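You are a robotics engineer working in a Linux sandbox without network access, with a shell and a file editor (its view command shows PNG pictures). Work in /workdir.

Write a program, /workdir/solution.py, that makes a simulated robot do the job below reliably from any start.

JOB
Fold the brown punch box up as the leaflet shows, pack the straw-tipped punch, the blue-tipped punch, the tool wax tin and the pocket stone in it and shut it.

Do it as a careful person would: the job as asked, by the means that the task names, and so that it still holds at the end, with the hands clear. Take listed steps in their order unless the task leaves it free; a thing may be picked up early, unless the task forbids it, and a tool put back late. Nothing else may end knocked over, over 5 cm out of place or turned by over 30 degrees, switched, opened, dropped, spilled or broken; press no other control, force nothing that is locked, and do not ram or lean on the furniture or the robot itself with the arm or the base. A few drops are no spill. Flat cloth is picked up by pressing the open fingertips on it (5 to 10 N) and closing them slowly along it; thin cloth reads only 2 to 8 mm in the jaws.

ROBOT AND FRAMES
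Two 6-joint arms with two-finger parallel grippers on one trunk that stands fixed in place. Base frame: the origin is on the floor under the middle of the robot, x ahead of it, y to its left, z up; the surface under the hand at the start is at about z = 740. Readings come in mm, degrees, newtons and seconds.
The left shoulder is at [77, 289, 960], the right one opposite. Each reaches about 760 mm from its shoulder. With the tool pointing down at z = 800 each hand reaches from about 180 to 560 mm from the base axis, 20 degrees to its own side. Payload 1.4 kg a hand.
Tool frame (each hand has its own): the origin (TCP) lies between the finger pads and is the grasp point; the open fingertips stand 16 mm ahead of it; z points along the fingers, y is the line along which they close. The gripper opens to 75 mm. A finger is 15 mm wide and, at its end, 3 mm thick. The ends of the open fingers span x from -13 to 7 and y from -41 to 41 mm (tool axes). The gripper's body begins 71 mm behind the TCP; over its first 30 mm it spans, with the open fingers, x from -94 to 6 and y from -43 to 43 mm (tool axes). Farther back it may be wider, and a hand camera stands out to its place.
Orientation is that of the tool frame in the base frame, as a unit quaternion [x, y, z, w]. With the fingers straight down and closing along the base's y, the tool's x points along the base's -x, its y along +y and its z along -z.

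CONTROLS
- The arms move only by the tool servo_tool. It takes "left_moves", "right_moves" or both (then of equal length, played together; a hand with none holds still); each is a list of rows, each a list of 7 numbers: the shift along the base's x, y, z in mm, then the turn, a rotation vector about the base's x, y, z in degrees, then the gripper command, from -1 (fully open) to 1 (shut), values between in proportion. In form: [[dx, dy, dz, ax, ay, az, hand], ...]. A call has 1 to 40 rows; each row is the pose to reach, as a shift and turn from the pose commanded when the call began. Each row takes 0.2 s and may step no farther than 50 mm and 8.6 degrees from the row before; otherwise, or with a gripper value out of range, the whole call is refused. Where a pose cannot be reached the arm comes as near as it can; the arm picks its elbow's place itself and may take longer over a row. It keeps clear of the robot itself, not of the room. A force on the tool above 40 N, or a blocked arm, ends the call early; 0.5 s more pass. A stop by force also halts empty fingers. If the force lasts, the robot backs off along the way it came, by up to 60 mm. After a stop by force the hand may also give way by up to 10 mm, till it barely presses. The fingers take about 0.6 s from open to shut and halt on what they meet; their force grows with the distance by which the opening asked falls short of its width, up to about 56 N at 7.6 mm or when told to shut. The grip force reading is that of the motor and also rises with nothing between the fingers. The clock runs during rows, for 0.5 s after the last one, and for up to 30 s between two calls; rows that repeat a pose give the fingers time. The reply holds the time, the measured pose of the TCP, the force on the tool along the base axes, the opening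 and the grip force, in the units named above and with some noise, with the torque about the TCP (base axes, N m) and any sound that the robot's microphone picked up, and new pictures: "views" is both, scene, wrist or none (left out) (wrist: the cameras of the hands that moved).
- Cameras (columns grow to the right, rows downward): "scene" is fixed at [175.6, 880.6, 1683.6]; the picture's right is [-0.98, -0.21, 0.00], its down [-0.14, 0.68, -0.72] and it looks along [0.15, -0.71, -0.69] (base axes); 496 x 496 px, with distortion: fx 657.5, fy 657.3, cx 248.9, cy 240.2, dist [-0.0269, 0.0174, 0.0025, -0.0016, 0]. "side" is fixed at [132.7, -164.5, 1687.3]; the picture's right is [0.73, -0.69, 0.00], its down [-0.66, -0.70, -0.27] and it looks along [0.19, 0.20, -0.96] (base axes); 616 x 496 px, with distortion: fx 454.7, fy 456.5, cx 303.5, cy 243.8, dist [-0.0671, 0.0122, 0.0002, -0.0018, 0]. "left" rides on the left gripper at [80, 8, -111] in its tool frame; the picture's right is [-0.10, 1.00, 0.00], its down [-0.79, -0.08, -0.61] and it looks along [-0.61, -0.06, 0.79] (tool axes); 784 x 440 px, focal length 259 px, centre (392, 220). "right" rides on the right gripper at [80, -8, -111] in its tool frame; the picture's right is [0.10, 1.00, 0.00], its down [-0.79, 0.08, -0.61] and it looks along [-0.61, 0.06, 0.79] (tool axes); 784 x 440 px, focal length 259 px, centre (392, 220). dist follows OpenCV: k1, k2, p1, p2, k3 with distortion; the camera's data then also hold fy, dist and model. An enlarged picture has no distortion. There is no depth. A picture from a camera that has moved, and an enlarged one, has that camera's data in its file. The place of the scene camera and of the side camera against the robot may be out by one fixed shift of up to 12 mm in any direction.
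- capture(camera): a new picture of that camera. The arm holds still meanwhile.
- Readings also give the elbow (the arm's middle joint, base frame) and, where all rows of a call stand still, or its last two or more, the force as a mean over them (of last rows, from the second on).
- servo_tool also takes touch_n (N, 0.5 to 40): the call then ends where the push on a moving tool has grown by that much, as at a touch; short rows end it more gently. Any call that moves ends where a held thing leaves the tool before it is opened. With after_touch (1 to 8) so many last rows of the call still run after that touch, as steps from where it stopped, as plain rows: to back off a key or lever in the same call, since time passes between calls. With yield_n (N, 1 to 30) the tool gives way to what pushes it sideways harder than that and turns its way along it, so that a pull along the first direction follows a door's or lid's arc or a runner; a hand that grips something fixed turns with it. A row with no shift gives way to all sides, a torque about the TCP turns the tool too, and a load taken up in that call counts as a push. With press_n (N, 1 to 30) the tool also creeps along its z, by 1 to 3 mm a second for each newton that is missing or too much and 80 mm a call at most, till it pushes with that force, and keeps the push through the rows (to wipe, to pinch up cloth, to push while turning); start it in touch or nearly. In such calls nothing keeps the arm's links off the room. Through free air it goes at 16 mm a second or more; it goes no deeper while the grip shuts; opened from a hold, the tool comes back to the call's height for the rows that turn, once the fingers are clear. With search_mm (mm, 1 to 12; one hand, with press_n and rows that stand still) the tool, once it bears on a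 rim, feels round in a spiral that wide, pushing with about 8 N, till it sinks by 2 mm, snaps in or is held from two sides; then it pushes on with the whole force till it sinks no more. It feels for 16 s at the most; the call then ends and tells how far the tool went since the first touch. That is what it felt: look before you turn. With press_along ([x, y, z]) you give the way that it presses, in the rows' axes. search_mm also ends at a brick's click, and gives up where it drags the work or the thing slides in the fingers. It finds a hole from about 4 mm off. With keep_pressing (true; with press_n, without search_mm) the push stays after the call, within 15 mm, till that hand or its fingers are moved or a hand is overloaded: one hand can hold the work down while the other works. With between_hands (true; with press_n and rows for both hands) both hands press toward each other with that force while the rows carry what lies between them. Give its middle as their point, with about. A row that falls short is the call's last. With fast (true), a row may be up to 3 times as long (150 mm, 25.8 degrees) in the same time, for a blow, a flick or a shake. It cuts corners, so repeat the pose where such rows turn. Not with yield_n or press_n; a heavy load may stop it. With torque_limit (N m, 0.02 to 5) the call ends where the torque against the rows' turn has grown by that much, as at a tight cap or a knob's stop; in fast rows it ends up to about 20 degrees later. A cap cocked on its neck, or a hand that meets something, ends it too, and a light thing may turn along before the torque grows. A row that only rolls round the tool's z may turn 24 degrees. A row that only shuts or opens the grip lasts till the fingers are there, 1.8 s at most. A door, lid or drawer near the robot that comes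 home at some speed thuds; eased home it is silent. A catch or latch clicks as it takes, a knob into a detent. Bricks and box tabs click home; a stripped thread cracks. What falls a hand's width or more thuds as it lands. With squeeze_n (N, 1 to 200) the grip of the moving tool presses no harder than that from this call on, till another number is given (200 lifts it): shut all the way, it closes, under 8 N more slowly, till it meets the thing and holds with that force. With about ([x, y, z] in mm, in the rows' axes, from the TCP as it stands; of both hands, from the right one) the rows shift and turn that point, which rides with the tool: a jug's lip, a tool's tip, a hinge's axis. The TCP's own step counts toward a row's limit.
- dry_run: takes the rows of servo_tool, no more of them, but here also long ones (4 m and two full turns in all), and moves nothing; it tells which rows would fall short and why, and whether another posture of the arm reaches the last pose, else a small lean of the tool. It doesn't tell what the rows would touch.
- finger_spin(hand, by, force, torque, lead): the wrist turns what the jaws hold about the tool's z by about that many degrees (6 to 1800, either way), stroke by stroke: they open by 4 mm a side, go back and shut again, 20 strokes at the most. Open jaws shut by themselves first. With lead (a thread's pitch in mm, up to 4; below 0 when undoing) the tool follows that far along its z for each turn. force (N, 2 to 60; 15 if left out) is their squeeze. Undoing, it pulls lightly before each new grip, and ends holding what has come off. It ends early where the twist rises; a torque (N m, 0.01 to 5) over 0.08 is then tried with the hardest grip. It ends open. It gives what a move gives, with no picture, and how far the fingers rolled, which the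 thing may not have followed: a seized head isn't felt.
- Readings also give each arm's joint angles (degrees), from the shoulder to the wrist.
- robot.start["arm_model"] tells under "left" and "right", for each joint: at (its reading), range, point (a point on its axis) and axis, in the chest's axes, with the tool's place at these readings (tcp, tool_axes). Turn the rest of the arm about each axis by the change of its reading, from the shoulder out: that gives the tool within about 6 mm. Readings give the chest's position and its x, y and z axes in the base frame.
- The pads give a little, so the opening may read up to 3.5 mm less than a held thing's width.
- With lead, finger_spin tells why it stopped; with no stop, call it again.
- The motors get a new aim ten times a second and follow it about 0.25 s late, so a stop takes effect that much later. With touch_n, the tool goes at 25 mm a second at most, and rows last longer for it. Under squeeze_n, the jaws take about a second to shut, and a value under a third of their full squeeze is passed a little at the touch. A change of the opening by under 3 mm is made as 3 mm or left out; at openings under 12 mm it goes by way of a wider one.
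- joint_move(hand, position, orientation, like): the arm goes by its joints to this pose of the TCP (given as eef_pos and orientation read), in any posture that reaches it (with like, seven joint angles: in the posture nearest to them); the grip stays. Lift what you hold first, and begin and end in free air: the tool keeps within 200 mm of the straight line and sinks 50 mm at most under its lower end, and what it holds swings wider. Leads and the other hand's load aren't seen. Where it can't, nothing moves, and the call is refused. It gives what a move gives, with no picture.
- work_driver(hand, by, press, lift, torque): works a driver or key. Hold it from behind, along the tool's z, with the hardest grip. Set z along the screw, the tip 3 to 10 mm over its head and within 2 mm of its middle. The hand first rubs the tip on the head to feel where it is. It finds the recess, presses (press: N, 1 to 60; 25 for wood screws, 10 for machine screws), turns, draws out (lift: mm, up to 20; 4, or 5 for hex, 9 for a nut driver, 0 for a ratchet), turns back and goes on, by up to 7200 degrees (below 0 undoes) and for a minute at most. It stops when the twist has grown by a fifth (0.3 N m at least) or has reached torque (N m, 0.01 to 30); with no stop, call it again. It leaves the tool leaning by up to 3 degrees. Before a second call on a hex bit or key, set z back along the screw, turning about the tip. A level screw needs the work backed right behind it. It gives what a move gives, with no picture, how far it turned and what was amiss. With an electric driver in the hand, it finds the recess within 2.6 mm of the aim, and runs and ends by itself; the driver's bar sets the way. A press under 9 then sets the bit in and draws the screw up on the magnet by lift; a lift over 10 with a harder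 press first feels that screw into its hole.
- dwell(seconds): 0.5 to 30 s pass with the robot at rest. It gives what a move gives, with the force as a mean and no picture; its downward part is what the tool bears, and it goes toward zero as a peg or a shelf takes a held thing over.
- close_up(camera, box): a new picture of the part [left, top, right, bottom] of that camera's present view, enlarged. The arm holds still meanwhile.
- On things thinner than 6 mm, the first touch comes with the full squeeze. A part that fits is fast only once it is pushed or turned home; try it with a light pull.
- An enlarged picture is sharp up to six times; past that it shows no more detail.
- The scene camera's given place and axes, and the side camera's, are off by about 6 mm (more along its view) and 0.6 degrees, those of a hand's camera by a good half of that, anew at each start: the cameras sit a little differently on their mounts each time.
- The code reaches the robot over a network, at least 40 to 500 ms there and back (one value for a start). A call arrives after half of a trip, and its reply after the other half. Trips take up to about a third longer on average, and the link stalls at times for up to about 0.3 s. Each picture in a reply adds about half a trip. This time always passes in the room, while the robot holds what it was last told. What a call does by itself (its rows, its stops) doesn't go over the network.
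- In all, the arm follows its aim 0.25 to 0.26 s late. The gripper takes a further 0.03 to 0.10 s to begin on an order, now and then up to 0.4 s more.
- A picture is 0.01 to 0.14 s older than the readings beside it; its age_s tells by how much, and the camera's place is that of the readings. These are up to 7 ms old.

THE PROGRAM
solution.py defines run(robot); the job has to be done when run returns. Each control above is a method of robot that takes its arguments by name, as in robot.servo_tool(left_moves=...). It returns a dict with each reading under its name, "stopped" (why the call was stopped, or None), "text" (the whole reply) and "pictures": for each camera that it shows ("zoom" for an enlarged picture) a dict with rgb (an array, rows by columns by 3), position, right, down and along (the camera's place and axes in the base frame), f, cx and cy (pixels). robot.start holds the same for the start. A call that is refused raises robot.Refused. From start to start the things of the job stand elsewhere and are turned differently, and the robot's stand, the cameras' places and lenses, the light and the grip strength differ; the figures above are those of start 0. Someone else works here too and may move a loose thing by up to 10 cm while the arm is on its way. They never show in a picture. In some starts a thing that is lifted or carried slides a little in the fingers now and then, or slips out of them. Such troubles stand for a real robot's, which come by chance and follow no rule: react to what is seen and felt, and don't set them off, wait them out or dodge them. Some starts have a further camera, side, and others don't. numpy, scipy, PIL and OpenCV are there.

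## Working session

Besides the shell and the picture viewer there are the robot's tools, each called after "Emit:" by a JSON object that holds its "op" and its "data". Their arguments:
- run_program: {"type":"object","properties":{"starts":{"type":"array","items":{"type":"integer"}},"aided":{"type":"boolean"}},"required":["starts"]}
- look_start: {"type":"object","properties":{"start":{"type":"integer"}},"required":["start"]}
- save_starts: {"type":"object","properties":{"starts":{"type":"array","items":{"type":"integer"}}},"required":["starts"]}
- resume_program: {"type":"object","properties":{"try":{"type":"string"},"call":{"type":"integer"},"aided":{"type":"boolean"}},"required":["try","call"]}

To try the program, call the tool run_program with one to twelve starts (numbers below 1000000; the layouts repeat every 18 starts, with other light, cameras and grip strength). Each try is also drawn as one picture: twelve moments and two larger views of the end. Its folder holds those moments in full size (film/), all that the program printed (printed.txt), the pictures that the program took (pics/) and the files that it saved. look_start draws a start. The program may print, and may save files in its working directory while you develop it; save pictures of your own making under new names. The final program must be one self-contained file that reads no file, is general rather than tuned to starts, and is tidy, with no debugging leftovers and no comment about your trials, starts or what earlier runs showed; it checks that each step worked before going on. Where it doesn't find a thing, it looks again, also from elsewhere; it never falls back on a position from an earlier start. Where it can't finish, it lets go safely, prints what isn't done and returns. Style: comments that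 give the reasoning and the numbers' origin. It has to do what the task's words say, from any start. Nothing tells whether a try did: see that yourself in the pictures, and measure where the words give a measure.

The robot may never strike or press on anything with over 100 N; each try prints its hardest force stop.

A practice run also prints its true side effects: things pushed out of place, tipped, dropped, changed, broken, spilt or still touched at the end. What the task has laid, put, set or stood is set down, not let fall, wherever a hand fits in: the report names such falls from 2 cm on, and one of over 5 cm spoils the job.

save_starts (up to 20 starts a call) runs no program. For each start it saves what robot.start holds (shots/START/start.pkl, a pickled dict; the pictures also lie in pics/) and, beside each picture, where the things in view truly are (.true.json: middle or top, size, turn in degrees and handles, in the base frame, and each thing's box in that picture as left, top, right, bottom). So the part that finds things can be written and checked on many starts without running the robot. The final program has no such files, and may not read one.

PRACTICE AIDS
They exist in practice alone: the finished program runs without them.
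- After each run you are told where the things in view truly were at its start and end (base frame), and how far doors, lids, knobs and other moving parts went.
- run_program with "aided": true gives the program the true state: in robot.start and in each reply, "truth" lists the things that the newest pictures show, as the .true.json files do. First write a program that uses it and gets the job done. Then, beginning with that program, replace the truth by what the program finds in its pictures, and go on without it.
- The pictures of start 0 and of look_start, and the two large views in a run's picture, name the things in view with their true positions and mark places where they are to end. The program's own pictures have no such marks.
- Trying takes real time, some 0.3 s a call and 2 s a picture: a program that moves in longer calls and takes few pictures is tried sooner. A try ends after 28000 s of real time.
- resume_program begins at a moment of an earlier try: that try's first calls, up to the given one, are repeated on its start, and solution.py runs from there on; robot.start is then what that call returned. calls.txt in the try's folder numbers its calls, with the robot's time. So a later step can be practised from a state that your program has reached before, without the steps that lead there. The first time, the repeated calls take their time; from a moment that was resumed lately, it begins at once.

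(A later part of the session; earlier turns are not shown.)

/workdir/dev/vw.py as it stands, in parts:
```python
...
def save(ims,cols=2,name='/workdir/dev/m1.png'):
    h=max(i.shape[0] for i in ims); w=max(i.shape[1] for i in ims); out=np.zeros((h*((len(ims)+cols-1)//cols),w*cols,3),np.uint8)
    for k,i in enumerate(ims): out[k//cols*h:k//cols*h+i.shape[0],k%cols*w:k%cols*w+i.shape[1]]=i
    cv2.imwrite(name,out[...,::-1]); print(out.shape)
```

```bash
cd /workdir && cat > dev/lean_stub.sh <<'EOF'
cat > /workdir/solution.py <<F
def run(robot):
    a=$1
    robot.servo_tool(right_moves=[[0,0,-$2*s,-0.966*a*s,-0.259*a*s,0,-0.333] for s in (.5,1,1)],about=[0,2,-16])
    r=robot.servo_tool(right_moves=[[0,0,0,0,0,0,1]]*4,squeeze_n=30)
    print('RESULT',a,$2,r['right_opening'],r['stopped'],r['right_eef_pos'])
F
EOF
bash dev/lean_stub.sh 8 0
```

```text
(no output)
```

Emit:
{"op": "resume_program", "data": {"try": "109_start780020", "call": 475}}

```text
start 780020: the program ran to its end; ended at 911 s after 2 calls; force stops 0; side effects: none; picture: runs/116_start780020/film.png
truly, at the start (base frame, mm): brown punch box middle [432.0, 108.0, 741.0], turned 109.0 degrees; straw-tipped punch middle [285.0, 329.0, 749.0], turned 34.0 degrees; brown punch box inside top [430.0, 108.0, 743.0], turned 109.0 degrees; blue-tipped punch middle [279.0, 236.0, 748.0], turned -18.0 degrees; tool wax tin middle [378.0, -185.0, 749.0], turned -155.0 degrees; pocket stone middle [458.0, -149.0, 748.0], turned -146.0 degrees; brown punch box left lid wing middle [300.0, -32.0, 741.0], turned to 0.0 degrees (shut 90.0, open 0.0); brown punch box lid middle [273.0, 52.0, 741.0], turned to -0.0 degrees (shut 90.0, open 0.0); brown punch box lid flap middle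 [201.0, 27.0, 741.0], turned to 0.0 degrees (shut 90.0, open 0.0); brown punch box right side middle [399.0, 202.0, 741.0], turned to -0.0 degrees (shut 90.0, open 0.0); brown punch box right back ear middle [318.0, 173.0, 741.0], turned to 0.0 degrees (shut 90.0, open 0.0); brown punch box left back ear middle [384.0, -14.0, 741.0], turned to 0.0 degrees (shut 90.0, open 0.0); brown punch box back wall middle [350.0, 80.0, 741.0], turned to -0.0 degrees (shut 90.0, open 0.0); brown punch box right front ear middle [483.0, 231.0, 741.0], turned to -0.0 degrees (shut 90.0, open 0.0); brown punch box right lid wing middle [241.0, 135.0, 741.0], turned to 0.0 degrees (shut 90.0, open 0.0); brown punch box left side middle [465.0, 15.0, 741.0], turned to -0.0 degrees (shut 90.0, open 0.0)
truly, at the end (base frame, mm): brown punch box middle [394.0, -178.0, 741.0], turned 7.0 degrees; straw-tipped punch middle [285.0, 329.0, 749.0], turned 34.0 degrees; brown punch box inside top [393.0, -177.0, 743.0], turned 7.0 degrees; blue-tipped punch middle [411.0, 337.0, 748.0], turned 0.0 degrees; tool wax tin middle [331.0, -312.0, 749.0], turned -155.0 degrees; pocket stone middle [515.0, -238.0, 748.0], turned -90.0 degrees; brown punch box lid flap middle [366.0, 34.0, 843.0], turned to -1.0 degrees (shut 90.0, open 0.0); brown punch box lid middle [374.0, -29.0, 800.0], turned to 0.1 degrees (shut 90.0, open 0.0); brown punch box left lid wing middle [303.0, -46.0, 815.0], turned to 88.6 degrees (shut 90.0, open 0.0); brown punch box right lid wing middle [447.0, -27.0, 815.0], turned to 87.9 degrees (shut 90.0, open 0.0); brown punch box back wall middle [383.0, -96.0, 754.0], turned to 34.3 degrees (shut 90.0, open 0.0); brown punch box left back ear middle [335.0, -127.0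, 764.0], turned to 96.3 degrees (shut 90.0, open 0.0); brown punch box right back ear middle [437.0, -114.0, 764.0], turned to 95.7 degrees (shut 90.0, open 0.0); brown punch box left side middle [318.0, -188.0, 764.0], turned to 90.2 degrees (shut 90.0, open 0.0); brown punch box right side middle [469.0, -169.0, 764.0], turned to 90.4 degrees (shut 90.0, open 0.0); brown punch box wall top middle [401.0, -239.0, 787.0], turned to 83.6 degrees (shut 90.0, open 0.0)
truly, parts that move: brown punch box left lid wing turns from 90 (shut) to 0 (open) degrees: 0 at the start, 0 to 88.6 on the way, 88.6 at the end; brown punch box lid turns from 90 (shut) to 0 (open) degrees: -0 at the start, -0.3 to 0.1 on the way, 0.1 at the end; brown punch box lid flap turns from 90 (shut) to 0 (open) degrees: 0 at the start, -4.5 to 0 on the way, -1 at the end; brown punch box right side turns from 90 (shut) to 0 (open) degrees: -0 at the start, -0 to 90.4 on the way, 90.4 at the end; brown punch box right back ear turns from 90 (shut) to 0 (open) degrees: 0 at the start, 0 to 96.1 on the way, 95.7 at the end; brown punch box left back ear turns from 90 (shut) to 0 (open) degrees: 0 at the start, 0 to 96.8 on the way, 96.3 at the end; brown punch box back wall turns from 90 (shut) to 0 (open) degrees: -0 at the start, -0 to 37.1 on the way, 34.3 at the end; brown punch box right front ear turns from 90 (shut) to 0 (open) degrees: -0 at the start, -0 to -0 on the way, -0 at the end
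RESULT 8 0 0.0 stopped in row 2 (right hand): the held thing left the tool; the commanded pose is now the measured one [347.0, 75.3, 864.7]
```

```bash
cd /workdir && bash dev/lean_stub.sh 0 4
```

```text
(no output)
```

Emit:
{"op": "resume_program", "data": {"try": "109_start780020", "call": 475}}

```text
start 780020: the program ran to its end; ended at 912 s after 2 calls; force stops 0; side effects: none; picture: runs/117_start780020/film.png
truly, at the start (base frame, mm): brown punch box middle [432.0, 108.0, 741.0], turned 109.0 degrees; straw-tipped punch middle [285.0, 329.0, 749.0], turned 34.0 degrees; brown punch box inside top [430.0, 108.0, 743.0], turned 109.0 degrees; blue-tipped punch middle [279.0, 236.0, 748.0], turned -18.0 degrees; tool wax tin middle [378.0, -185.0, 749.0], turned -155.0 degrees; pocket stone middle [458.0, -149.0, 748.0], turned -146.0 degrees; brown punch box left lid wing middle [300.0, -32.0, 741.0], turned to 0.0 degrees (shut 90.0, open 0.0); brown punch box lid middle [273.0, 52.0, 741.0], turned to -0.0 degrees (shut 90.0, open 0.0); brown punch box lid flap middle [201.0, 27.0, 741.0], turned to 0.0 degrees (shut 90.0, open 0.0); brown punch box right side middle [399.0, 202.0, 741.0], turned to -0.0 degrees (shut 90.0, open 0.0); brown punch box right back ear middle [318.0, 173.0, 741.0], turned to 0.0 degrees (shut 90.0, open 0.0); brown punch box left back ear middle [384.0, -14.0, 741.0], turned to 0.0 degrees (shut 90.0, open 0.0); brown punch box back wall middle [350.0, 80.0, 741.0], turned to -0.0 degrees (shut 90.0, open 0.0); brown punch box right front ear middle [483.0, 231.0, 741.0], turned to -0.0 degrees (shut 90.0, open 0.0); brown punch box right lid wing middle [241.0, 135.0, 741.0], turned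 to 0.0 degrees (shut 90.0, open 0.0); brown punch box left side middle [465.0, 15.0, 741.0], turned to -0.0 degrees (shut 90.0, open 0.0)
truly, at the end (base frame, mm): brown punch box middle [398.0, -166.0, 741.0], turned 10.0 degrees; straw-tipped punch middle [285.0, 329.0, 749.0], turned 34.0 degrees; brown punch box inside top [398.0, -164.0, 743.0], turned 10.0 degrees; blue-tipped punch middle [411.0, 337.0, 748.0], turned 0.0 degrees; tool wax tin middle [331.0, -312.0, 749.0], turned -155.0 degrees; pocket stone middle [515.0, -238.0, 748.0], turned -90.0 degrees; brown punch box lid flap middle [360.0, 44.0, 844.0], turned to 5.8 degrees (shut 90.0, open 0.0); brown punch box lid middle [372.0, -18.0, 800.0], turned to 0.1 degrees (shut 90.0, open 0.0); brown punch box left lid wing middle [302.0, -38.0, 815.0], turned to 88.6 degrees (shut 90.0, open 0.0); brown punch box right lid wing middle [444.0, -12.0, 815.0], turned to 87.9 degrees (shut 90.0, open 0.0); brown punch box back wall middle [384.0, -84.0, 754.0], turned to 34.0 degrees (shut 90.0, open 0.0); brown punch box left back ear middle [338.0, -118.0, 764.0], turned to 96.4 degrees (shut 90.0, open 0.0); brown punch box right back ear middle [438.0, -99.0, 764.0], turned to 95.7 degrees (shut 90.0, open 0.0); brown punch box left side middle [323.0, -179.0, 764.0], turned to 90.2 degrees (shut 90.0, open 0.0); brown punch box right side middle [473.0, -152.0, 764.0], turned to 90.4 degrees (shut 90.0, open 0.0); brown punch box wall top middle [409.0, -226.0, 787.0], turned to 83.6 degrees (shut 90.0, open 0.0)
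truly, parts that move: brown punch box left lid wing turns from 90 (shut) to 0 (open) degrees: 0 at the start, 0 to 88.6 on the way, 88.6 at the end; brown punch box lid turns from 90 (shut) to 0 (open) degrees: -0 at the start, -0.3 to 0.1 on the way, 0.1 at the end; brown punch box lid flap turns from 90 (shut) to 0 (open) degrees: 0 at the start, -4.5 to 5.8 on the way, 5.8 at the end; brown punch box right side turns from 90 (shut) to 0 (open) degrees: -0 at the start, -0 to 90.4 on the way, 90.4 at the end; brown punch box right back ear turns from 90 (shut) to 0 (open) degrees: 0 at the start, 0 to 96.1 on the way, 95.7 at the end; brown punch box left back ear turns from 90 (shut) to 0 (open) degrees: 0 at the start, 0 to 96.8 on the way, 96.4 at the end; brown punch box back wall turns from 90 (shut) to 0 (open) degrees: -0 at the start, -0 to 37.1 on the way, 34 at the end; brown punch box right front ear turns from 90 (shut) to 0 (open) degrees: -0 at the start, -0 to -0 on the way, -0 at the end
RESULT 0 4 0.0 stopped in row 1 (right hand): the held thing left the tool; the commanded pose is now the measured one [347.2, 74.3, 863.6]
```

```bash
cd /workdir && cp dev/cand_104.py solution.py
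```

```text
(no output)
```

```bash
cd /workdir && cmp solution.py dev/cand_104.py && echo same && wc solution.py && ls && ls -d tries/* 2>/dev/null | tail -20
```

```text
same
  1990  12920 104563 solution.py
dev
pics
runs
shots
solution.py
src
start0
```

```bash
cd /workdir && ls runs | tail -30; for s in 79 80 120007; do d=$(ls -d runs/109_start$s); echo $d; ls $d/pics | grep -E '_(left|right)\.png' | sort | tail -8; done
```

```text
108_start68
108_start69
108_start70
108_start71
108_start72
108_start73
108_start74
108_start75
108_start76
108_start77
109_start120007
109_start340009
109_start560018
109_start78
109_start780020
109_start79
109_start80
109_start81
109_start82
109_start83
109_start900009
109_start990017
110_start780020
111_start780020
112_start780020
113_start780020
114_start780020
115_start780020
116_start780020
117_start780020
runs/109_start79
570_right.png
579_left.png
580_right.png
583_right.png
606_left.png
607_right.png
609_left.png
610_right.png
runs/109_start80
664_right.png
673_left.png
674_right.png
677_right.png
699_left.png
700_right.png
704_left.png
705_right.png
runs/109_start120007
702_right.png
711_left.png
712_right.png
716_right.png
740_left.png
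741_right.png
745_left.png
746_right.png
```

```bash
cd /workdir && cat src/i_fold.py
```

```text
from h_carry import *
# ----------------------------------------------------------------------------------------------
# Folding. A crease is elastic for 15 degrees, and past that keeps about 0.6 of its bend, so a
# panel that is to stand square by itself is bent to about 160 degrees.
# ----------------------------------------------------------------------------------------------
class Folder(Carrier):
    def hold_front(self):
        self.pinch("right", lambda: self.box.spot(-60.6, 0, 20), attitude(self.box.yaw - 90), 34)

    def hold_side(self):
        axes = attitude(self.box.yaw, 90 - self.angle("right side"), self.box.crease("right side")[1])
        self.pinch("right", lambda: self.box.point("right side", 0, -100), axes, squeeze=25)

    def move_box(self, place):
        """Slides the box to a place, by whatever it offers to hold at this stage."""
        def shift(attempt):
            if self.angle("right side") < 20:
                return self.drag()
            self.stand_by("left")
            if self.locked:
                self.hold_front()
            else:
                self.hold_side()
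            stops = [stop for stop in TRAY_ROUTE if self.box.yaw + 10 < stop[2] < place[2] - 10 and not self.locked]
            self.slide("right", *stops, place)
            self.let_go("right")

        # A half raised side offers no hold, so that side is finished where the box lies.
        if not 20 <= self.angle("right side") < 70:
            self.persist("moving the box", shift, lambda: self.is_at(place), tries=10)

    def pry(self, hand, name):
        """A flat panel leaves no gap for a finger. One fingertip pushes 12 N against its cut edge
        and lifts it by friction past the elastic range, which leaves it some 6 mm off the table."""
        arm, holder, length, push, lift = self.arms[hand], self.arms[OTHER[hand]], 44.5, 12, 5.5
        crease, out = self.box.crease(name)
        self.over(hand, at_height(crease + out * (length + 12), 30), facing(out))
        self.glance(hand)
        crease, hold = at_height(self.box.crease(name)[0], 0), holder.aim.force
        self.rig.move({hand: [Aim(crease + out * (length + 10) + UP), Aim(crease + out * (length + 10), force=-2 * UP),
                              Aim(crease + out * (length + 3)), Aim(force=-2 * UP - push * out)],
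                       holder.hand: [Aim(), Aim(), Aim(), Aim(force=hold + 0.6 * push * out)]}, pace=8)
        start = arm.tip

        def aim(angle, force):
            return Aim(crease + 3 * out + length * arc(out, angle), force=force * arc(out, angle + 90) - push * arc(out, angle))

        self.expect(name, 9, 0, 30)
        self.rig.go(hand, aim(0, 0), aim(4, 0.5 * lift), aim(10, 0.9 * lift), pace=2)
        last = None
        for _ in range(14):
            reach, height = length - (start - arm.tip) @ out, arm.tip[2] - start[2] - 1
            angle = heading((reach, height))
            if angle > 26 or np.hypot(reach, height) < length - 15:
                break
            # The lift is trimmed so that the edge rises 3 degrees a step.
            lift += 0 if last is None else np.clip(0.22 * (3 - angle + last), -0.5, 0.6)
            last = angle
            self.rig.go(hand, aim(angle + 4, lift), pace=1.5)
        self.rig.call("dwell", seconds=2)
        self.rig.move({hand: [Aim(at_height(crease + out * (length + 20), arm.tip[2] + 3), force=ZERO)],
                       holder.hand: [Aim(force=hold)]}, pace=12)

    def scoop(self, hand, name, radius, lift):
        """With the fingertip under a panel's edge, raises the panel to 38 degrees."""
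        crease, out = self.box.crease(name)
        self.rig.go(hand, *[Aim(at_height(crease, 0) + radius * arc(out, angle),
                                force=share * lift * arc(out, angle + 90) - inward * arc(out, angle))
                            for angle, inward, share in ((12, 2.5, 0.7), (25, 2, 1), (38, 1, 1))], pace=max(4, radius / 10))

    def raise_side(self, side, attempt):
        """The box's left side is on the robot's left here, so the hand of that name works it."""
        name, hand, holder = side + " side", side, OTHER[side]
        arm, radius, top = self.arms[hand], 35, 159 + 3 * attempt
        self.move_box(FOR_SIDES)
        self.pin(holder, 0, -12 * OWN_SIDE[side][1], 35, 18)
        if self.angle(name) < 5:
            self.pry(hand, name)
        crease, out = self.box.crease(name)

        def aim(angle, gap, force):
            lean = np.interp(angle, [40, 90, 150], [52, 35, 15])
            return Aim(crease + radius * arc(out, angle) + gap * arc(out, angle - 90), facing(out, lean),
                       force=force * arc(out, angle + 90))

        foot, first = at_height(crease, 2.5), max(55, self.angle(name))
        self.rig.travel({hand: Aim(foot + 66 * out + 22 * UP, facing(out, 52), 0)}, 30 if self.unsure else self.clearance)
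        if self.angle(name) < 35:
            # A fingertip that catches only the very edge would slip off later, but it widens the gap.
            for _ in range(2):
                self.rig.go(hand, Aim(foot + 56 * out, force=ZERO), Aim(foot + 36.5 * out, force=-1.5 * out), pace=6)
                well_under = (arm.tip - foot) @ out < 40.5
                self.scoop(hand, name, 36.5, 5)
                if well_under:
                    break
            self.expect(name, 42, 0, 60)
            self.glance(hand)
            if self.angle(name) < 20:
                raise Trouble("the finger did not get under the side")
        self.expect(name, 94, 10, 115)
        # Past the upright the ears catch on the flat walls and are bent backward.
        for end in ("front", "back"):
            self.expect(f"{side} {end} ear", -39, -65, 5)
        force = 4.5
        for angle in [*np.arange(first, top, 15), *[top] * 6]:
            gap = np.interp(angle, [100, 150], [4, 1.5])
            self.rig.go(hand, aim(angle, gap, force), pace=6)
            reached = wrap(heading(((arm.tip - crease) @ out, (arm.tip - crease)[2])) - 90) + 90 + np.degrees(gap / radius)
            if reached > top - 1.5:
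                break
            force = np.clip(force + 0.3 * radius * np.radians(angle - reached), 2.7, 16)
        self.rig.call("dwell", seconds=3)
        self.rig.go(hand, *[aim(angle, 4, 0) for angle in np.arange(top - 5, 55, -12)], pace=10)
        self.rig.go(hand, Aim(at_height(crease + 50 * out, 90)))
        self.unpin(holder)

    def push_ear(self, hand, name, top, force):
        """A fingertip on the ear's outside leads it round the corner."""
        out = self.box.crease(PANELS[name][0])[1]
        along = self.box.rear * PANELS[name][2][0]
        sense = np.sign(np.cross(along, -out)[2])
        # The hand starts leaning off the box; on the far side less outward, to stay within reach.
        toward = unit(along + out * (0.62 if out[0] > 0 else 1))

        def aim(angle, gap, push=0, up=0):
            corner = self.box.spot(PANELS[name][1][0], np.sign(PANELS[name][1][1]) * 76.5)
            yaw, azimuth = self.along_panel(hand, corner, heading(along), sense * 90)
            normal = arc(along, angle + 90, -out)
            tip = corner + 37 * arc(along, angle, -out) - gap * normal + (np.interp(angle, [30, 70], [14, 27]) + up) * UP
            yaw = np.clip(yaw + sense * angle, azimuth - 98, azimuth + 98)
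            return Aim(tip, attitude(yaw, np.interp(angle, [60, 110], [22, 3]), toward), 0, push * normal)

        first = self.angle(name) - 10
        self.rig.travel({hand: aim(first, 16, up=50)}, self.clearance)
        self.glance(hand)
        self.rig.go(hand, aim(first, 16), pace=15)
        self.expect(PANELS[name][0], 88, 70, 100)
        self.expect(name, 0.58 * top, 0, 115)
        self.rig.go(hand, *[aim(angle, 4, force) for angle in np.linspace(first, top, 16)], pace=8)
        self.rig.call("dwell", seconds=2)
        self.rig.go(hand, *[aim(angle, 8) for angle in np.linspace(top, 70, 6)], aim(70, 8, up=60), pace=10)

    def fold_ears(self, end, attempt):
        """One hand folds the two ears of an end while the other holds the far end down."""
        hand, u, top, force = ("left", -80, 160, 2.0) if end == "back" else ("right", 80, 145, 1.6)
        self.move_box(FOR_FRONT)
        self.pin(OTHER[hand], u, 0, 25, 14)
        for name in self.open_ears(end):
            self.push_ear(hand, name, top + 5 * attempt, force + 0.4 * attempt)
        self.unpin(OTHER[hand])

    def open_ears(self, end):
        """The front wall pushes its ears home as it rises; the back ones must leave room for the wings."""
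        return [name for name in (f"right {end} ear", f"left {end} ear") if self.angle(name) < (83 if end == "back" else 70)]

    def sides_square(self):
        return self.squared and min(self.angle("left side"), self.angle("right side")) > 84

    def square_sides(self, attempt):
        """Folding the ears eases the sides outward, which lifts the ears into the wall top's way."""
        self.move_box(FOR_FRONT)
        self.pin("left", 8, 0, 28, 16, 14)
        for name in ("left side", "right side"):
            crease, out = self.box.crease(name)
            place = crease - 20 * self.box.rear
            # The finger's straight edge or its flat meets the card; the camera keeps off the left wrist.
            axes = attitude(0 if out[0] > 0 else -53, 15, unit(0.7 * out - self.box.rear))
            outside = place + (24 + WALL * max(0, np.cos(np.radians(self.angle(name))))) * out
            self.over("right", at_height(outside, 70), axes)
            self.expect(name, 90, 30, 105)
            self.rig.go("right", Aim(at_height(outside, 30)), pace=12)
            self.rig.go("right", Aim(at_height(place + 6 * out, 30)), Aim(force=-(3.3 + attempt) * out), pace=6, hold=3)
            self.rig.go("right", Aim(at_height(place + 25 * out, 30), force=ZERO), Aim(at_height(place + 25 * out, 80)), pace=15)
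        self.squared = True
        self.unpin("left")

    def get_under_front(self):
        """The left hand tips the box up by its near side, so the right finger can slip under."""
        rear, lean = self.box.rear, 52
        self.over("right", self.box.spot(-185, 0, 25), facing(-rear, lean))
        out = self.box.crease("left side")[1]
        axes = attitude(wrap(self.box.yaw, 360) - 180, 90 - self.angle("left side"), out)
        self.pinch("left", lambda: self.box.point("left side", -10, 100), axes, squeeze=40)
        grip, pivot, tilt = self.arms["left"].aim, self.box.spot(264, 0), turn(np.cross(UP, rear) * 4)
        self.rig.go("left", Aim(pivot + tilt @ (grip.tip - pivot), tilt @ grip.axes), pace=8, hold=2)
        self.rig.go("right", Aim(self.box.spot(-172, 0, 5)), Aim(self.box.spot(-146, 0, 5)), pace=8)
        self.rig.go("left", Aim(grip.tip + 3 * UP, grip.axes), pace=8)
        self.let_go("left")

    @property
    def curl(self):
        """The two creases of the wall top lie too close together to be told apart in a picture."""
        return self.angle("wall top") + self.angle("inner wall")

    def roll_front(self):
        """One finger raises the front wall by the inner wall's outside and leads that over the top,
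        while the other finger comes down behind."""
        out, wall, curl = -self.box.rear, self.angle("front wall"), self.curl

        def lead(wall, top, inner, lean, opening, force, gap=3, inward=0):
            # A curl left by an earlier attempt shortens the lever.
            box = self.box.bent({"front wall": wall, "wall top": max(top, curl + 5), "inner wall": inner})
            tip = box.point("inner wall", -145, 0, -gap) + arc(out, -lean) * (opening / 2 + 1.5 * (opening > 0))
            force = force and max(force, 2.4 + curl / 35)
            return Aim(tip, facing(out, lean), opening, force * box.inward("inner wall") - inward * out)

        if wall < 20 and curl < 20:
            self.get_under_front()
            self.expect("front wall", 5, 0, 30)
            self.pin("left", 12, 0, 32, 16, 14)
            self.scoop("right", "front wall", 82, 2.6)
        else:
            self.pin("left", 12, 0, 32, 16, 14)
            start = lead(wall, 0, 0, 48, 0, 0, gap=22)
            self.over("right", start.tip, start.axes)
            self.rig.go("right", *[lead(angle, 6, 6, 48, 0, 2.6) for angle in np.linspace(wall, 45, 3)], pace=6)
        self.expect_sprung_front()
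        self.rig.go("right", lead(45, 6, 6, 48, 0, 2.6), lead(55, 6, 6, 42, 21, 2.6), lead(65, 6, 6, 38, 42, 2.6),
                    lead(90, 6, 6, 35, 42, 3), pace=6)
        self.rig.go("right", lead(90, 25, 12, 32, 42, 4), lead(90, 50, 12, 28, 42, 4, inward=1),
                    lead(90, 78, 12, 22, 42, 4, gap=2, inward=2), pace=6, hold=3)

    def expect_sprung_front(self):
        """Where the front's creases spring back to if the tabs have not taken."""
        for name, angle in (("front wall", 52), ("wall top", 56), ("inner wall", 57)):
            self.expect(name, angle, 0, angle + 10)

    def lock_front(self, attempt):
        """Leaflet steps 4 and 5. With a finger on each side of the rolled wall, the jaws close it."""
        self.move_box(FOR_FRONT)
        rig, out = self.rig, -self.box.rear

        def astride(u, height, lean, opening, down, inward):
            tip = self.box.spot(u, 0, height) - arc(out, -lean) * opening / 2
            return Aim(tip, facing(out, lean), opening, -down * UP - inward * out)

        if self.curl < 75:
            self.roll_front()
        else:
            # An earlier attempt has sprung half open again; the outer finger pushes it upright.
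            self.pin("left", 12, 0, 32, 16, 14)
            self.expect_sprung_front()
            start = astride(-105, 30, 35, 42, 0, 0)
            self.over("right", start.tip + 20 * UP, start.axes, 42)
            rig.go("right", start, astride(-87, 30, 35, 42, 0, 1), astride(-76, 34, 28, 42, 1, 4),
                   astride(-65.5, 36, 20, 42, 3, 5), pace=5)
        for height, lean, opening, down in ((32, 12, 39, 7), (28, 4, 36, 9), (24, 0, 36, 9)):
            rig.go("right", astride(-65.5, height, lean, opening, down, 3), pace=4, hold=3)
        rig.jaws("right", 36)
        self.held.add("right")
        rig.go("right", Aim(self.box.spot(-53.5, 0, 18), opening=24, force=-2 * UP - 2 * out),
               Aim(self.box.spot(-60.6, 0, 18), opening=0, force=-2 * UP), pace=3, hold=5)
        if not 5 < self.arms["right"].opening < 18:
            raise Trouble("the jaws did not close the doubled wall")
        self.click_tabs()
        self.unpin("left")

    def click_tabs(self):
        """The full squeeze has brought the tabs over their slots. The jaws now ease off and stroke
        down the doubled wall: the table bears the outer wall, so friction drags the inner one home."""
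        rig, arm = self.rig, self.arms["right"]
        for squeeze in (12, 8, 16, 11):
            rig.jaws("right", 0, squeeze, rows=8)
            rig.go("right", Aim(force=-14 * UP), Aim(self.box.spot(-60.6, 0, 12), force=-(squeeze + 10) * UP), pace=1, hold=5)
            rig.go("right", Aim(arm.tip, force=ZERO), hold=2)
            if self.locked:
                break
            rig.jaws("right", 22)
            rig.go("right", Aim(self.box.spot(-60.6, 0, 18)), pace=5, hold=2)
            rig.jaws("right", 0, rows=6)
        self.let_go("right")

    def raise_back(self, attempt):
        """The right hand tips the box so that the left finger can slip under the lid. The finger
        then walks in toward the back wall as both rise."""
        rig = self.rig
        self.hold_front()
        self.slide("right", FOR_BACK)
        rig.go("right", Aim(force=-12 * UP))
        rear, grip = self.box.rear, self.arms["right"].aim
        self.over("left", self.box.spot(290, 0, 35), facing(rear, 55))
        self.glance("left")

        def aim(wall, lid, u, force, gap=3.5, lean=55):
            box, name = self.box.bent({"back wall": wall, "lid": lid}), "lid" if u > 109 else "back wall"
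            return Aim(box.point(name, u, 0, -gap), facing(rear, lean), 0, force * box.inward(name))

        self.expect("back wall", 42, 0, 70)
        self.expect("lid", 7, 0, 30)
        pivot, tilt = self.box.spot(-65, 0), turn(np.cross(rear, UP) * 11)
        rig.go("right", Aim(force=ZERO), Aim(pivot + tilt @ (grip.tip - pivot) + 12 * UP, tilt @ grip.axes), pace=10, hold=3)
        rig.go("left", Aim(self.box.spot(279, 0, 8)), Aim(self.box.spot(242, 0, 8)), aim(10, 2, 243, 0), pace=10)
        rig.go("right", Aim(grip.tip, grip.axes), Aim(force=-12 * UP), pace=10)
        rig.go("left", aim(25, 6, 240, 0.8), aim(40, 12, 235, 1), aim(55, 22, 220, 1.3), aim(70, 22, 180, 2),
               aim(80, 20, 140, 3), aim(88, 16, 112, 5), aim(90, 16, 100, 7.5), pace=11, hold=4)
        rig.go("left", aim(90, 16, 100, 0, 20, 60), aim(90, 0, 105, 0, 130, 62), pace=12)
        rig.go("left", Aim(self.arms["left"].aim.tip + 30 * rear + 150 * UP, facing(rear, 30)))
        self.let_go("right")

    def fold_wing(self, side, attempt):
        """The left hand takes the wing from the lid's end and rolls it over its crease."""
        name, sign, top = side + " wing", OWN_SIDE[side][1], 168 + 3 * attempt
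        self.hold_front()
        self.slide("right", FOR_WING[side])
        self.rig.go("right", Aim(force=-12 * UP))

        def aim(angle, back=0):
            # The fingers slant 18 degrees off the crease, which keeps the gripper clear of the lid.
            box = self.box.bent({name: angle})
            R = box.frame(name)[0]
            along, outward = R[:, 0], R[:, 1] * sign
            x, z = arc(-outward, 18, along), -arc(along, 18, outward)
            return Aim(box.point(name, 192, sign * 99) - back * z, np.c_[x, np.cross(z, x), z])

        first = self.angle(name)
        self.pinch("left", lambda: aim(first).tip, aim(first).axes, 40, 200)
        self.expect(name, 86, 0, 110)
        self.rig.go("left", *map(aim, np.linspace(first, top, 19)), pace=8, hold=4)
        self.rig.go("left", *map(aim, np.linspace(top, 92, 7)), pace=8, hold=2)
        self.let_go("left", 22)
        self.let_go("right")

    def fold_flap(self, attempt):
        """The right hand takes the flap from above and turns it over toward the box."""
        self.move_box(FOR_FLAP)
        self.stand_by("left", 180)
        rear, slope = self.box.rear, self.angle("back wall") + self.angle("lid")

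        def aim(angle):
            return Aim(self.box.crease("flap")[0] + 13 * arc(rear, angle), facing(rear, 90 - angle))

        self.pinch("right", lambda: self.box.point("flap", 241, 0) + 6 * rear, facing(rear, -3), 50, 30)
        self.expect("back wall", 35, 20, 60)
        self.expect("flap", 56, 0, 90)
        top = slope + 108 + 8 * attempt
        self.rig.go("right", *map(aim, np.linspace(93, top, 9)), pace=8, hold=4)
        self.rig.go("right", *map(aim, np.linspace(top, slope + 60, 5)), pace=8)
        self.let_go("right", 30)

    def fold(self):
        for side in ("right", "left"):
            self.persist(f"raising the {side} side", partial(self.raise_side, side), lambda: self.angle(side + " side") > 85, 6)
        for end in ("back", "front"):
            self.persist(f"folding the {end} ears", partial(self.fold_ears, end), lambda: not self.open_ears(end))
        self.persist("squaring the sides", self.square_sides, self.sides_square)
        self.persist("locking the front wall", self.lock_front, lambda: self.locked)
        self.persist("raising the back wall", self.raise_back, lambda: self.angle("back wall") > 30)
        for side in HANDS:
            self.persist(f"folding the {side} wing", partial(self.fold_wing, side), lambda: self.angle(side + " wing") > 78)
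        self.persist("folding the flap", self.fold_flap, lambda: self.angle("flap") > 45)
```

```bash
cd /workdir && python3 - <<'E'
from PIL import Image, ImageDraw
import glob,os
rows=[]
for s in (79,80,120007):
    fs=sorted([f for f in glob.glob(f'runs/109_start{s}/pics/*.png') if f.endswith('_left.png') or f.endswith('_right.png')])[-7:-5]
    ims=[]
    for f in fs:
        im=Image.open(f).convert('RGB'); ImageDraw.Draw(im).text((5,5),f,fill=(255,255,0)); ims.append(im)
    rows.append(ims)
W,H=784,440
sheet=Image.new('RGB',(2*W,3*H))
for r,ims in enumerate(rows):
    for c,im in enumerate(ims): sheet.paste(im,(c*W,r*H))
sheet.save('dev/check_109.png')
E
```

```text
(no output)
```

View /workdir/dev/check_109.png

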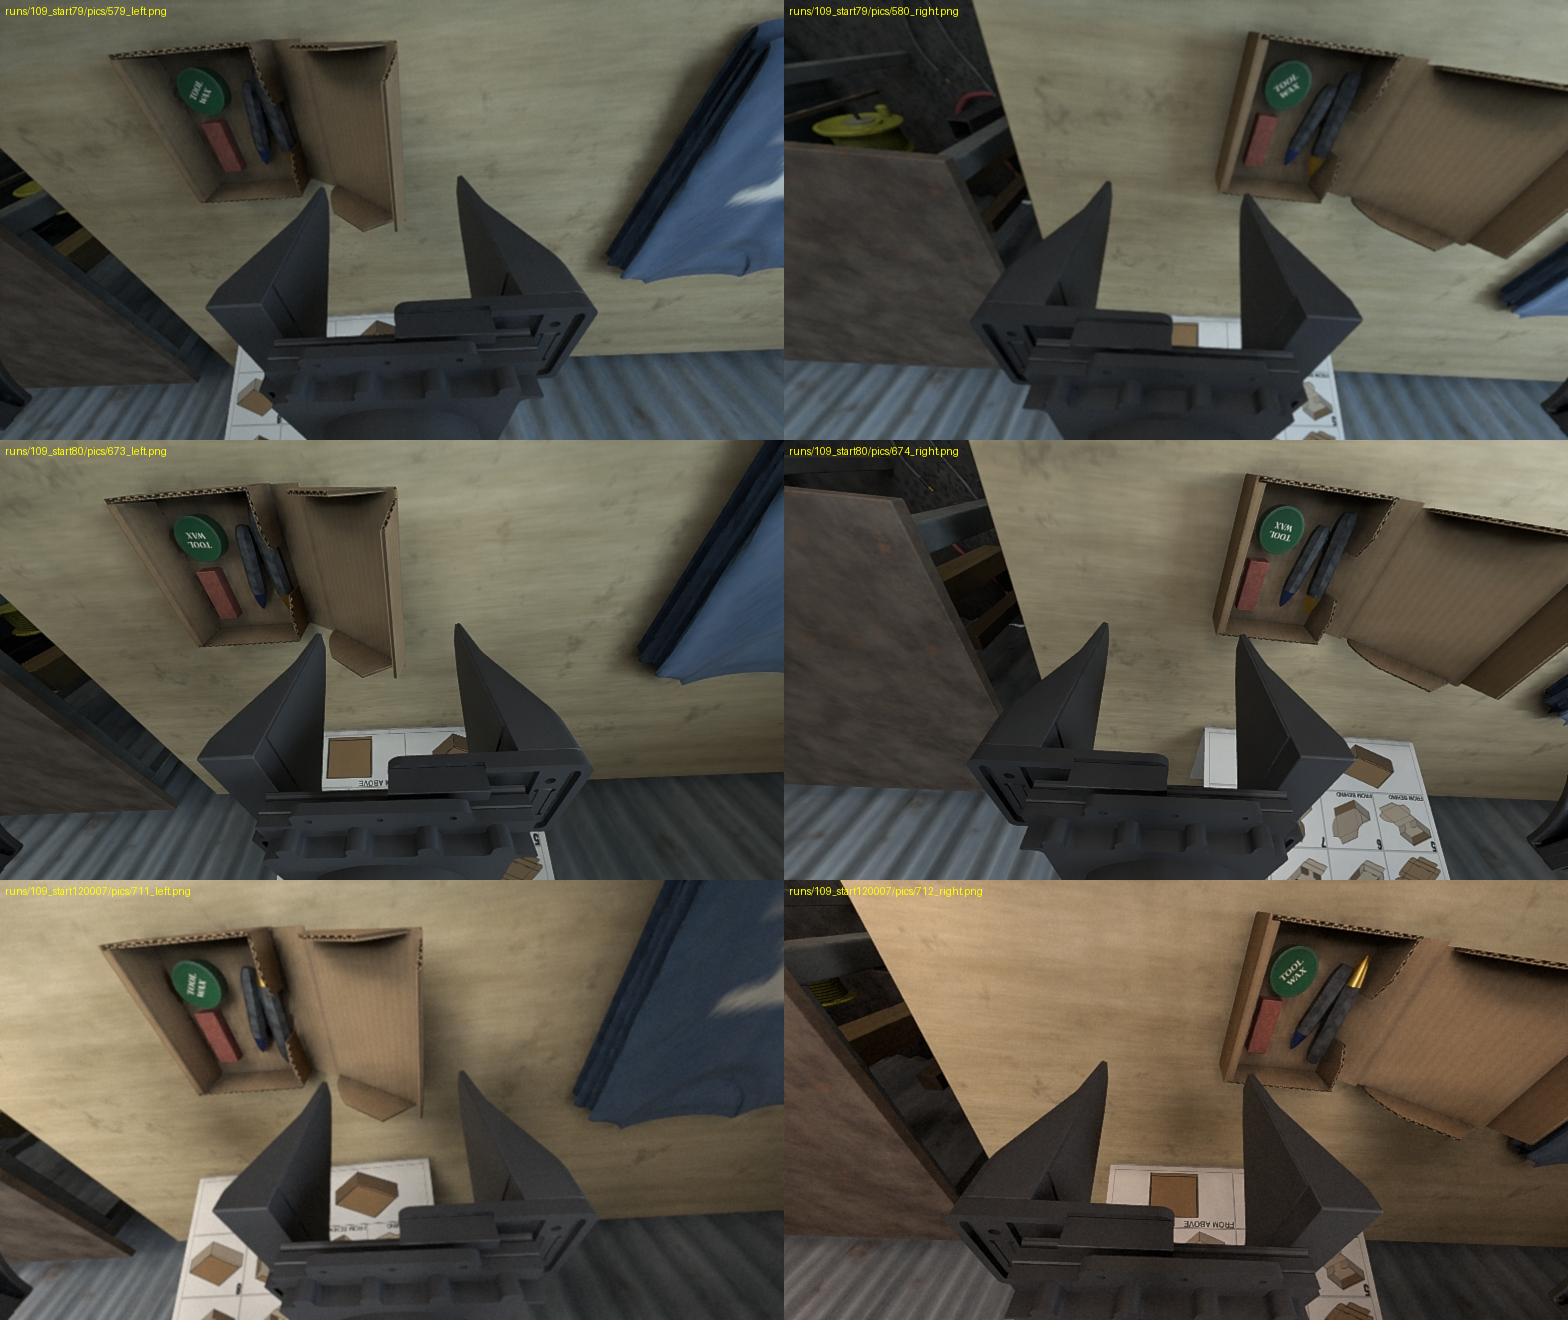

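```bash
cd /workdir && grep -n "def pinch" -A42 src/*.py | cut -d- -f3- | head -80; echo ------; cat dev/flap_stub.sh; echo ------; cat dev/flap_test.py; echo ------; cat dev/lean_stub.sh; echo -----; grep -n "def persist" -A32 src/*.py | cut -d- -f3-; grep -n "^def facing" -A10 src/*.py; grep -n "^def attitude" -A12 src/*.py; grep -n "^PANELS" -A24 src/*.py | cut -d- -f3-
```

```text
src/g_bench.py:206:    def pinch(self, hand, place, axes, opening=36, squeeze=40):
        """Takes an upright wall between the fingers. `place` gives the point from the latest box."""
        self.over(hand, place() - 55 * axes[:, 2], axes, opening)
        self.glance(hand)
        self.rig.go(hand, Aim(place() - 40 * axes[:, 2]), Aim(place()), pace=12)
        self.held.add(hand)
        if not 0.3 < self.rig.jaws(hand, 0, squeeze) < 14:
            raise Trouble("the fingers did not close on the card")

    def let_go(self, hand, opening=28):
        arm = self.arms[hand]
        self.rig.go(hand, Aim(force=ZERO))
        self.rig.jaws(hand, opening)
        self.held.discard(hand)
        self.rig.go(hand, Aim(arm.aim.tip - 65 * arm.aim.axes[:, 2]), pace=20)

    def slide(self, hand, *places):
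        """Slides the box that the hand holds over the table through these places."""
        arm, start = self.arms[hand], self.box
        path, last = [Aim(force=ZERO)], start.place
        for place in places:
            change = np.r_[place[:2] - last[:2], wrap(place[2] - last[2])]
            for x, y, yaw in np.linspace(last, last + change, int(abs(change[2]) / 12) + 2)[1:]:
                R = turn(UP * (yaw - start.yaw))
                path.append(Aim(vec(x, y, CARD / 2) + R @ (arm.aim.tip - start.centre), R @ arm.aim.axes))
            last = last + change
        self.box = start.placed(*last)
        self.rig.go(hand, *path, pace=14, hold=2)

    def is_at(self, place, slack=1.0):
        return (abs(wrap(self.box.place - place)) < slack * vec(12, 12, 4)).all()


------
cat > /workdir/solution.py <<F
import sys; sys.path[:0]=['/workdir/dev']
from flap_test import *
def run(robot): resume_with(robot,'/workdir/dev/state2/880.4_397.4_394.1.pkl',lambda job: whole(job,$1))
F
------
import sys; sys.path[:0]=['/workdir/dev']
from wrap import *
D.cheat=False
class Stop(Exception): pass
def trial(job,u=241,off=6,lean=-3,opening=50,squeeze=30,fold=False):
    self=job; rear=self.box.rear; axes=facing(rear,lean); place=lambda: self.box.point('flap',u,0)+off*rear
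    self.over('right',place()-55*axes[:,2],axes,opening); self.glance('right')
    print('est',desc(self.box),self.box.place); T(job,'above')
    self.rig.go('right',Aim(place()-40*axes[:,2]),Aim(place()),pace=12); T(job,'down'); a=self.arms['right']
    print('joints',a.true_joints,'lean got',np.degrees(np.arcsin(-a.pose[1][:,2]@rear)),'tip',a.tip,'true pt',D.truth.point('flap',u,0)-job.off*[1,1,0])
    self.held.add('right'); o=self.rig.jaws('right',0,squeeze); T(job,f'shut o={o} tilt {D.tilt}'); print('tilt',D.tilt)
def prepare(job):
    job.move_box(FOR_FLAP); job.stand_by('left',180); mark(job,'ready')
def until_flap(job):
    def ff(attempt): prepare(job); trial(job); raise Stop()
    job.fold_flap=None
    Folder.fold_flap=lambda s,a: ff(a); del job.fold_flap
    job.get_ready(); job.fold()

def resume_with(robot,pkl,fn):
    out=sys.stdout; sys.stdout=open('log.txt','w',buffering=1)
    robot=Spy(robot); job,D.truth,D.things,D.n=pickle.load(open(pkl,'rb')); job.rig.robot=robot; D.aided=True
    for a in job.arms.values(): a.read(robot.start); a.asked=a.opening
    for h in HANDS: job.rig.take_stock(h)
    for c in ('scene','left','right'): job.rig.call('capture',camera=c)
    job.box=Box(D.truth.centre-job.off,D.truth.yaw,{**D.truth.angles,'flap':0})
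    try: fn(job)
    except Exception as e: print('FAILED',repr(e))
    sys.stdout.close(); sys.stdout=out; print(''.join(l[:170]+'\n' for l in open('log.txt').read().split('\n') if l.startswith(('    T','joints','FAILED','  !!','est','R '))))

def whole(job,lid=None,**k):
    self=job
    if lid is not None: job.box=job.box.bent({'lid':lid})
    rear, slope = self.box.rear, self.angle("back wall") + self.angle("lid")
    def aim(angle): return Aim(self.box.crease("flap")[0] + 13 * arc(rear, angle), facing(rear, 90 - angle))
    trial(job,**k)
    if not 0.3<job.arms['right'].opening<14: return
    self.expect("back wall", 35, 20, 60); self.expect("flap", 56, 0, 90)
    top = slope + 108
    self.rig.go("right", *map(aim, np.linspace(93, top, 9)), pace=8, hold=4); T(job,'top')
    self.rig.go("right", *map(aim, np.linspace(top, slope + 60, 5)), pace=8)
    self.let_go("right", 30); self.look(); T(job,'end')
------
cat > /workdir/solution.py <<F
def run(robot):
    a=$1
    robot.servo_tool(right_moves=[[0,0,-$2*s,-0.966*a*s,-0.259*a*s,0,-0.333] for s in (.5,1,1)],about=[0,2,-16])
    r=robot.servo_tool(right_moves=[[0,0,0,0,0,0,1]]*4,squeeze_n=30)
    print('RESULT',a,$2,r['right_opening'],r['stopped'],r['right_eef_pos'])
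F
-----
src/g_bench.py:106:    def persist(self, what, act, done, tries=4):
        """Does a step until a look shows it done."""
        for attempt in range(tries):
            if done():
                return
            try:
                act(attempt)
            except Trouble as trouble:
                print(f"{what}: {trouble}; trying again")
                self.free_hands()
            self.look()
        if not done():
            raise Unfinished(what)

    def free_hands(self):
        """Takes off all force, lets go and draws each hand back the way its fingers point."""
        for hand in sorted(HANDS, key=lambda h: -self.arms[h].tip[2]):
            arm = self.arms[hand]
            for _ in range(2):
                try:
                    self.rig.go(hand, Aim(*arm.pose, force=ZERO), pace=15)
                    if hand in self.held:
                        self.rig.jaws(hand, min(FULL_OPENING, arm.opening + 20))
                        self.held.remove(hand)
                    tip, R = arm.pose
                    if tip[2] < self.clearance:
                        self.rig.go(hand, Aim(tip - 50 * R[:, 2] + 10 * UP), pace=15)
                    break
                except Trouble:
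                    continue

    # ------------------------------------------------------------------------------------------
    # Calibration
src/a_geom.py:80:def facing(out, lean=0.0):
src/a_geom.py-81-    """The attitude whose jaws close along `out`, with the wrist leaning that way."""
src/a_geom.py-82-    return attitude(wrap(heading(out) - 90, 180), lean, out)
src/a_geom.py-83-
src/a_geom.py-84-
src/a_geom.py:74:def attitude(yaw=0.0, lean=0.0, toward=Y):
src/a_geom.py-75-    """Tool axes with the fingers down, turned by `yaw`, and the wrist leaning `toward` a level
src/a_geom.py-76-    direction. At yaw 0 the jaws close along y and the camera is on the robot's side."""
src/a_geom.py-77-    return turn(np.cross(UP, toward) * lean) @ turn(UP * yaw) @ np.diag([-1.0, 1.0, -1.0])
src/a_geom.py-78-
src/a_geom.py-79-
src/a_geom.py-80-def facing(out, lean=0.0):
src/a_geom.py-81-    """The attitude whose jaws close along `out`, with the wrist leaning that way."""
src/a_geom.py-82-    return attitude(wrap(heading(out) - 90, 180), lean, out)
src/a_geom.py-83-
src/a_geom.py-84-
src/b_box.py:45:PANELS = blank_panels()
NAMES = list(PANELS)
SLOTS = [[(-58.7, a), (-54, a), (-54, b), (-58.7, b)] for a, b in ((23.5, 60.2), (-60.2, -23.5))]
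# The creases that are fixed once the tabs sit in their slots.
LOCKED = {"front wall": 89.5, "wall top": 84, "inner wall": 95, "left side": 90, "right side": 90,
          "left front ear": 90, "right front ear": 90}


def lineage(name):
    return [] if name is None else [name] + lineage(PANELS[name][0])


# CARRIES[i, j]: panel i moves when the crease of panel j is bent.
CARRIES = np.array([[other in lineage(name) for other in NAMES] for name in NAMES])
RASTER_ORIGIN = np.array([170.0, 130.0])


def panel_raster():
    """The panel's number at each point of the flat blank (2 px a mm), and -1 off the card."""
    raster = np.full((520, 880), -1, np.int16)
    for k, name in enumerate(NAMES):
        corners = (np.array(PANELS[name][3]) + RASTER_ORIGIN) * 2
        cv2.fillPoly(raster, [np.round(corners).astype(np.int32)], k)
    return raster
```

```bash
cd /workdir && cat runs/109_start780020/printed.txt | head -40; sed -n 466,520p runs/109_start780020/calls.txt | cut -c1-170
```

```text
folding the flap: the fingers did not close on the card; trying again
folding the flap: the fingers did not close on the card; trying again
The box is folded, packed and shut.
466 894.5 s capture
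467 894.7 s capture
468 897.8 s servo_tool
469 898.8 s servo_tool
470 899.8 s servo_tool
471 903.3 s servo_tool
472 904.3 s servo_tool
473 905.4 s servo_tool
474 905.5 s capture
475 907.8 s servo_tool
476 910.9 s servo_tool
477 912.1 s servo_tool
478 913.1 s servo_tool
479 915.0 s servo_tool
480 916.0 s servo_tool
481 917.6 s servo_tool
482 919.4 s servo_tool
483 922.9 s servo_tool
484 923.9 s servo_tool
485 925.0 s servo_tool
486 925.0 s capture
487 925.4 s capture
488 930.5 s servo_tool
489 931.6 s servo_tool
490 933.8 s servo_tool
491 934.8 s servo_tool
492 934.9 s capture
493 937.2 s servo_tool
494 939.4 s servo_tool
495 941.0 s servo_tool
496 942.0 s servo_tool
497 943.6 s servo_tool
498 945.2 s servo_tool
499 947.7 s servo_tool
500 948.7 s servo_tool
501 949.7 s servo_tool
502 949.8 s capture
503 950.0 s capture
504 953.0 s servo_tool
505 954.0 s servo_tool
506 957.5 s servo_tool
507 958.3 s joint_move
508 959.3 s servo_tool
509 960.3 s servo_tool
510 960.4 s capture
511 962.7 s servo_tool
512 965.5 s servo_tool
513 966.7 s servo_tool
514 967.8 s servo_tool
515 968.7 s servo_tool
516 970.3 s servo_tool
517 972.1 s servo_tool
518 975.6 s servo_tool
519 976.6 s servo_tool
520 977.6 s servo_tool
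```

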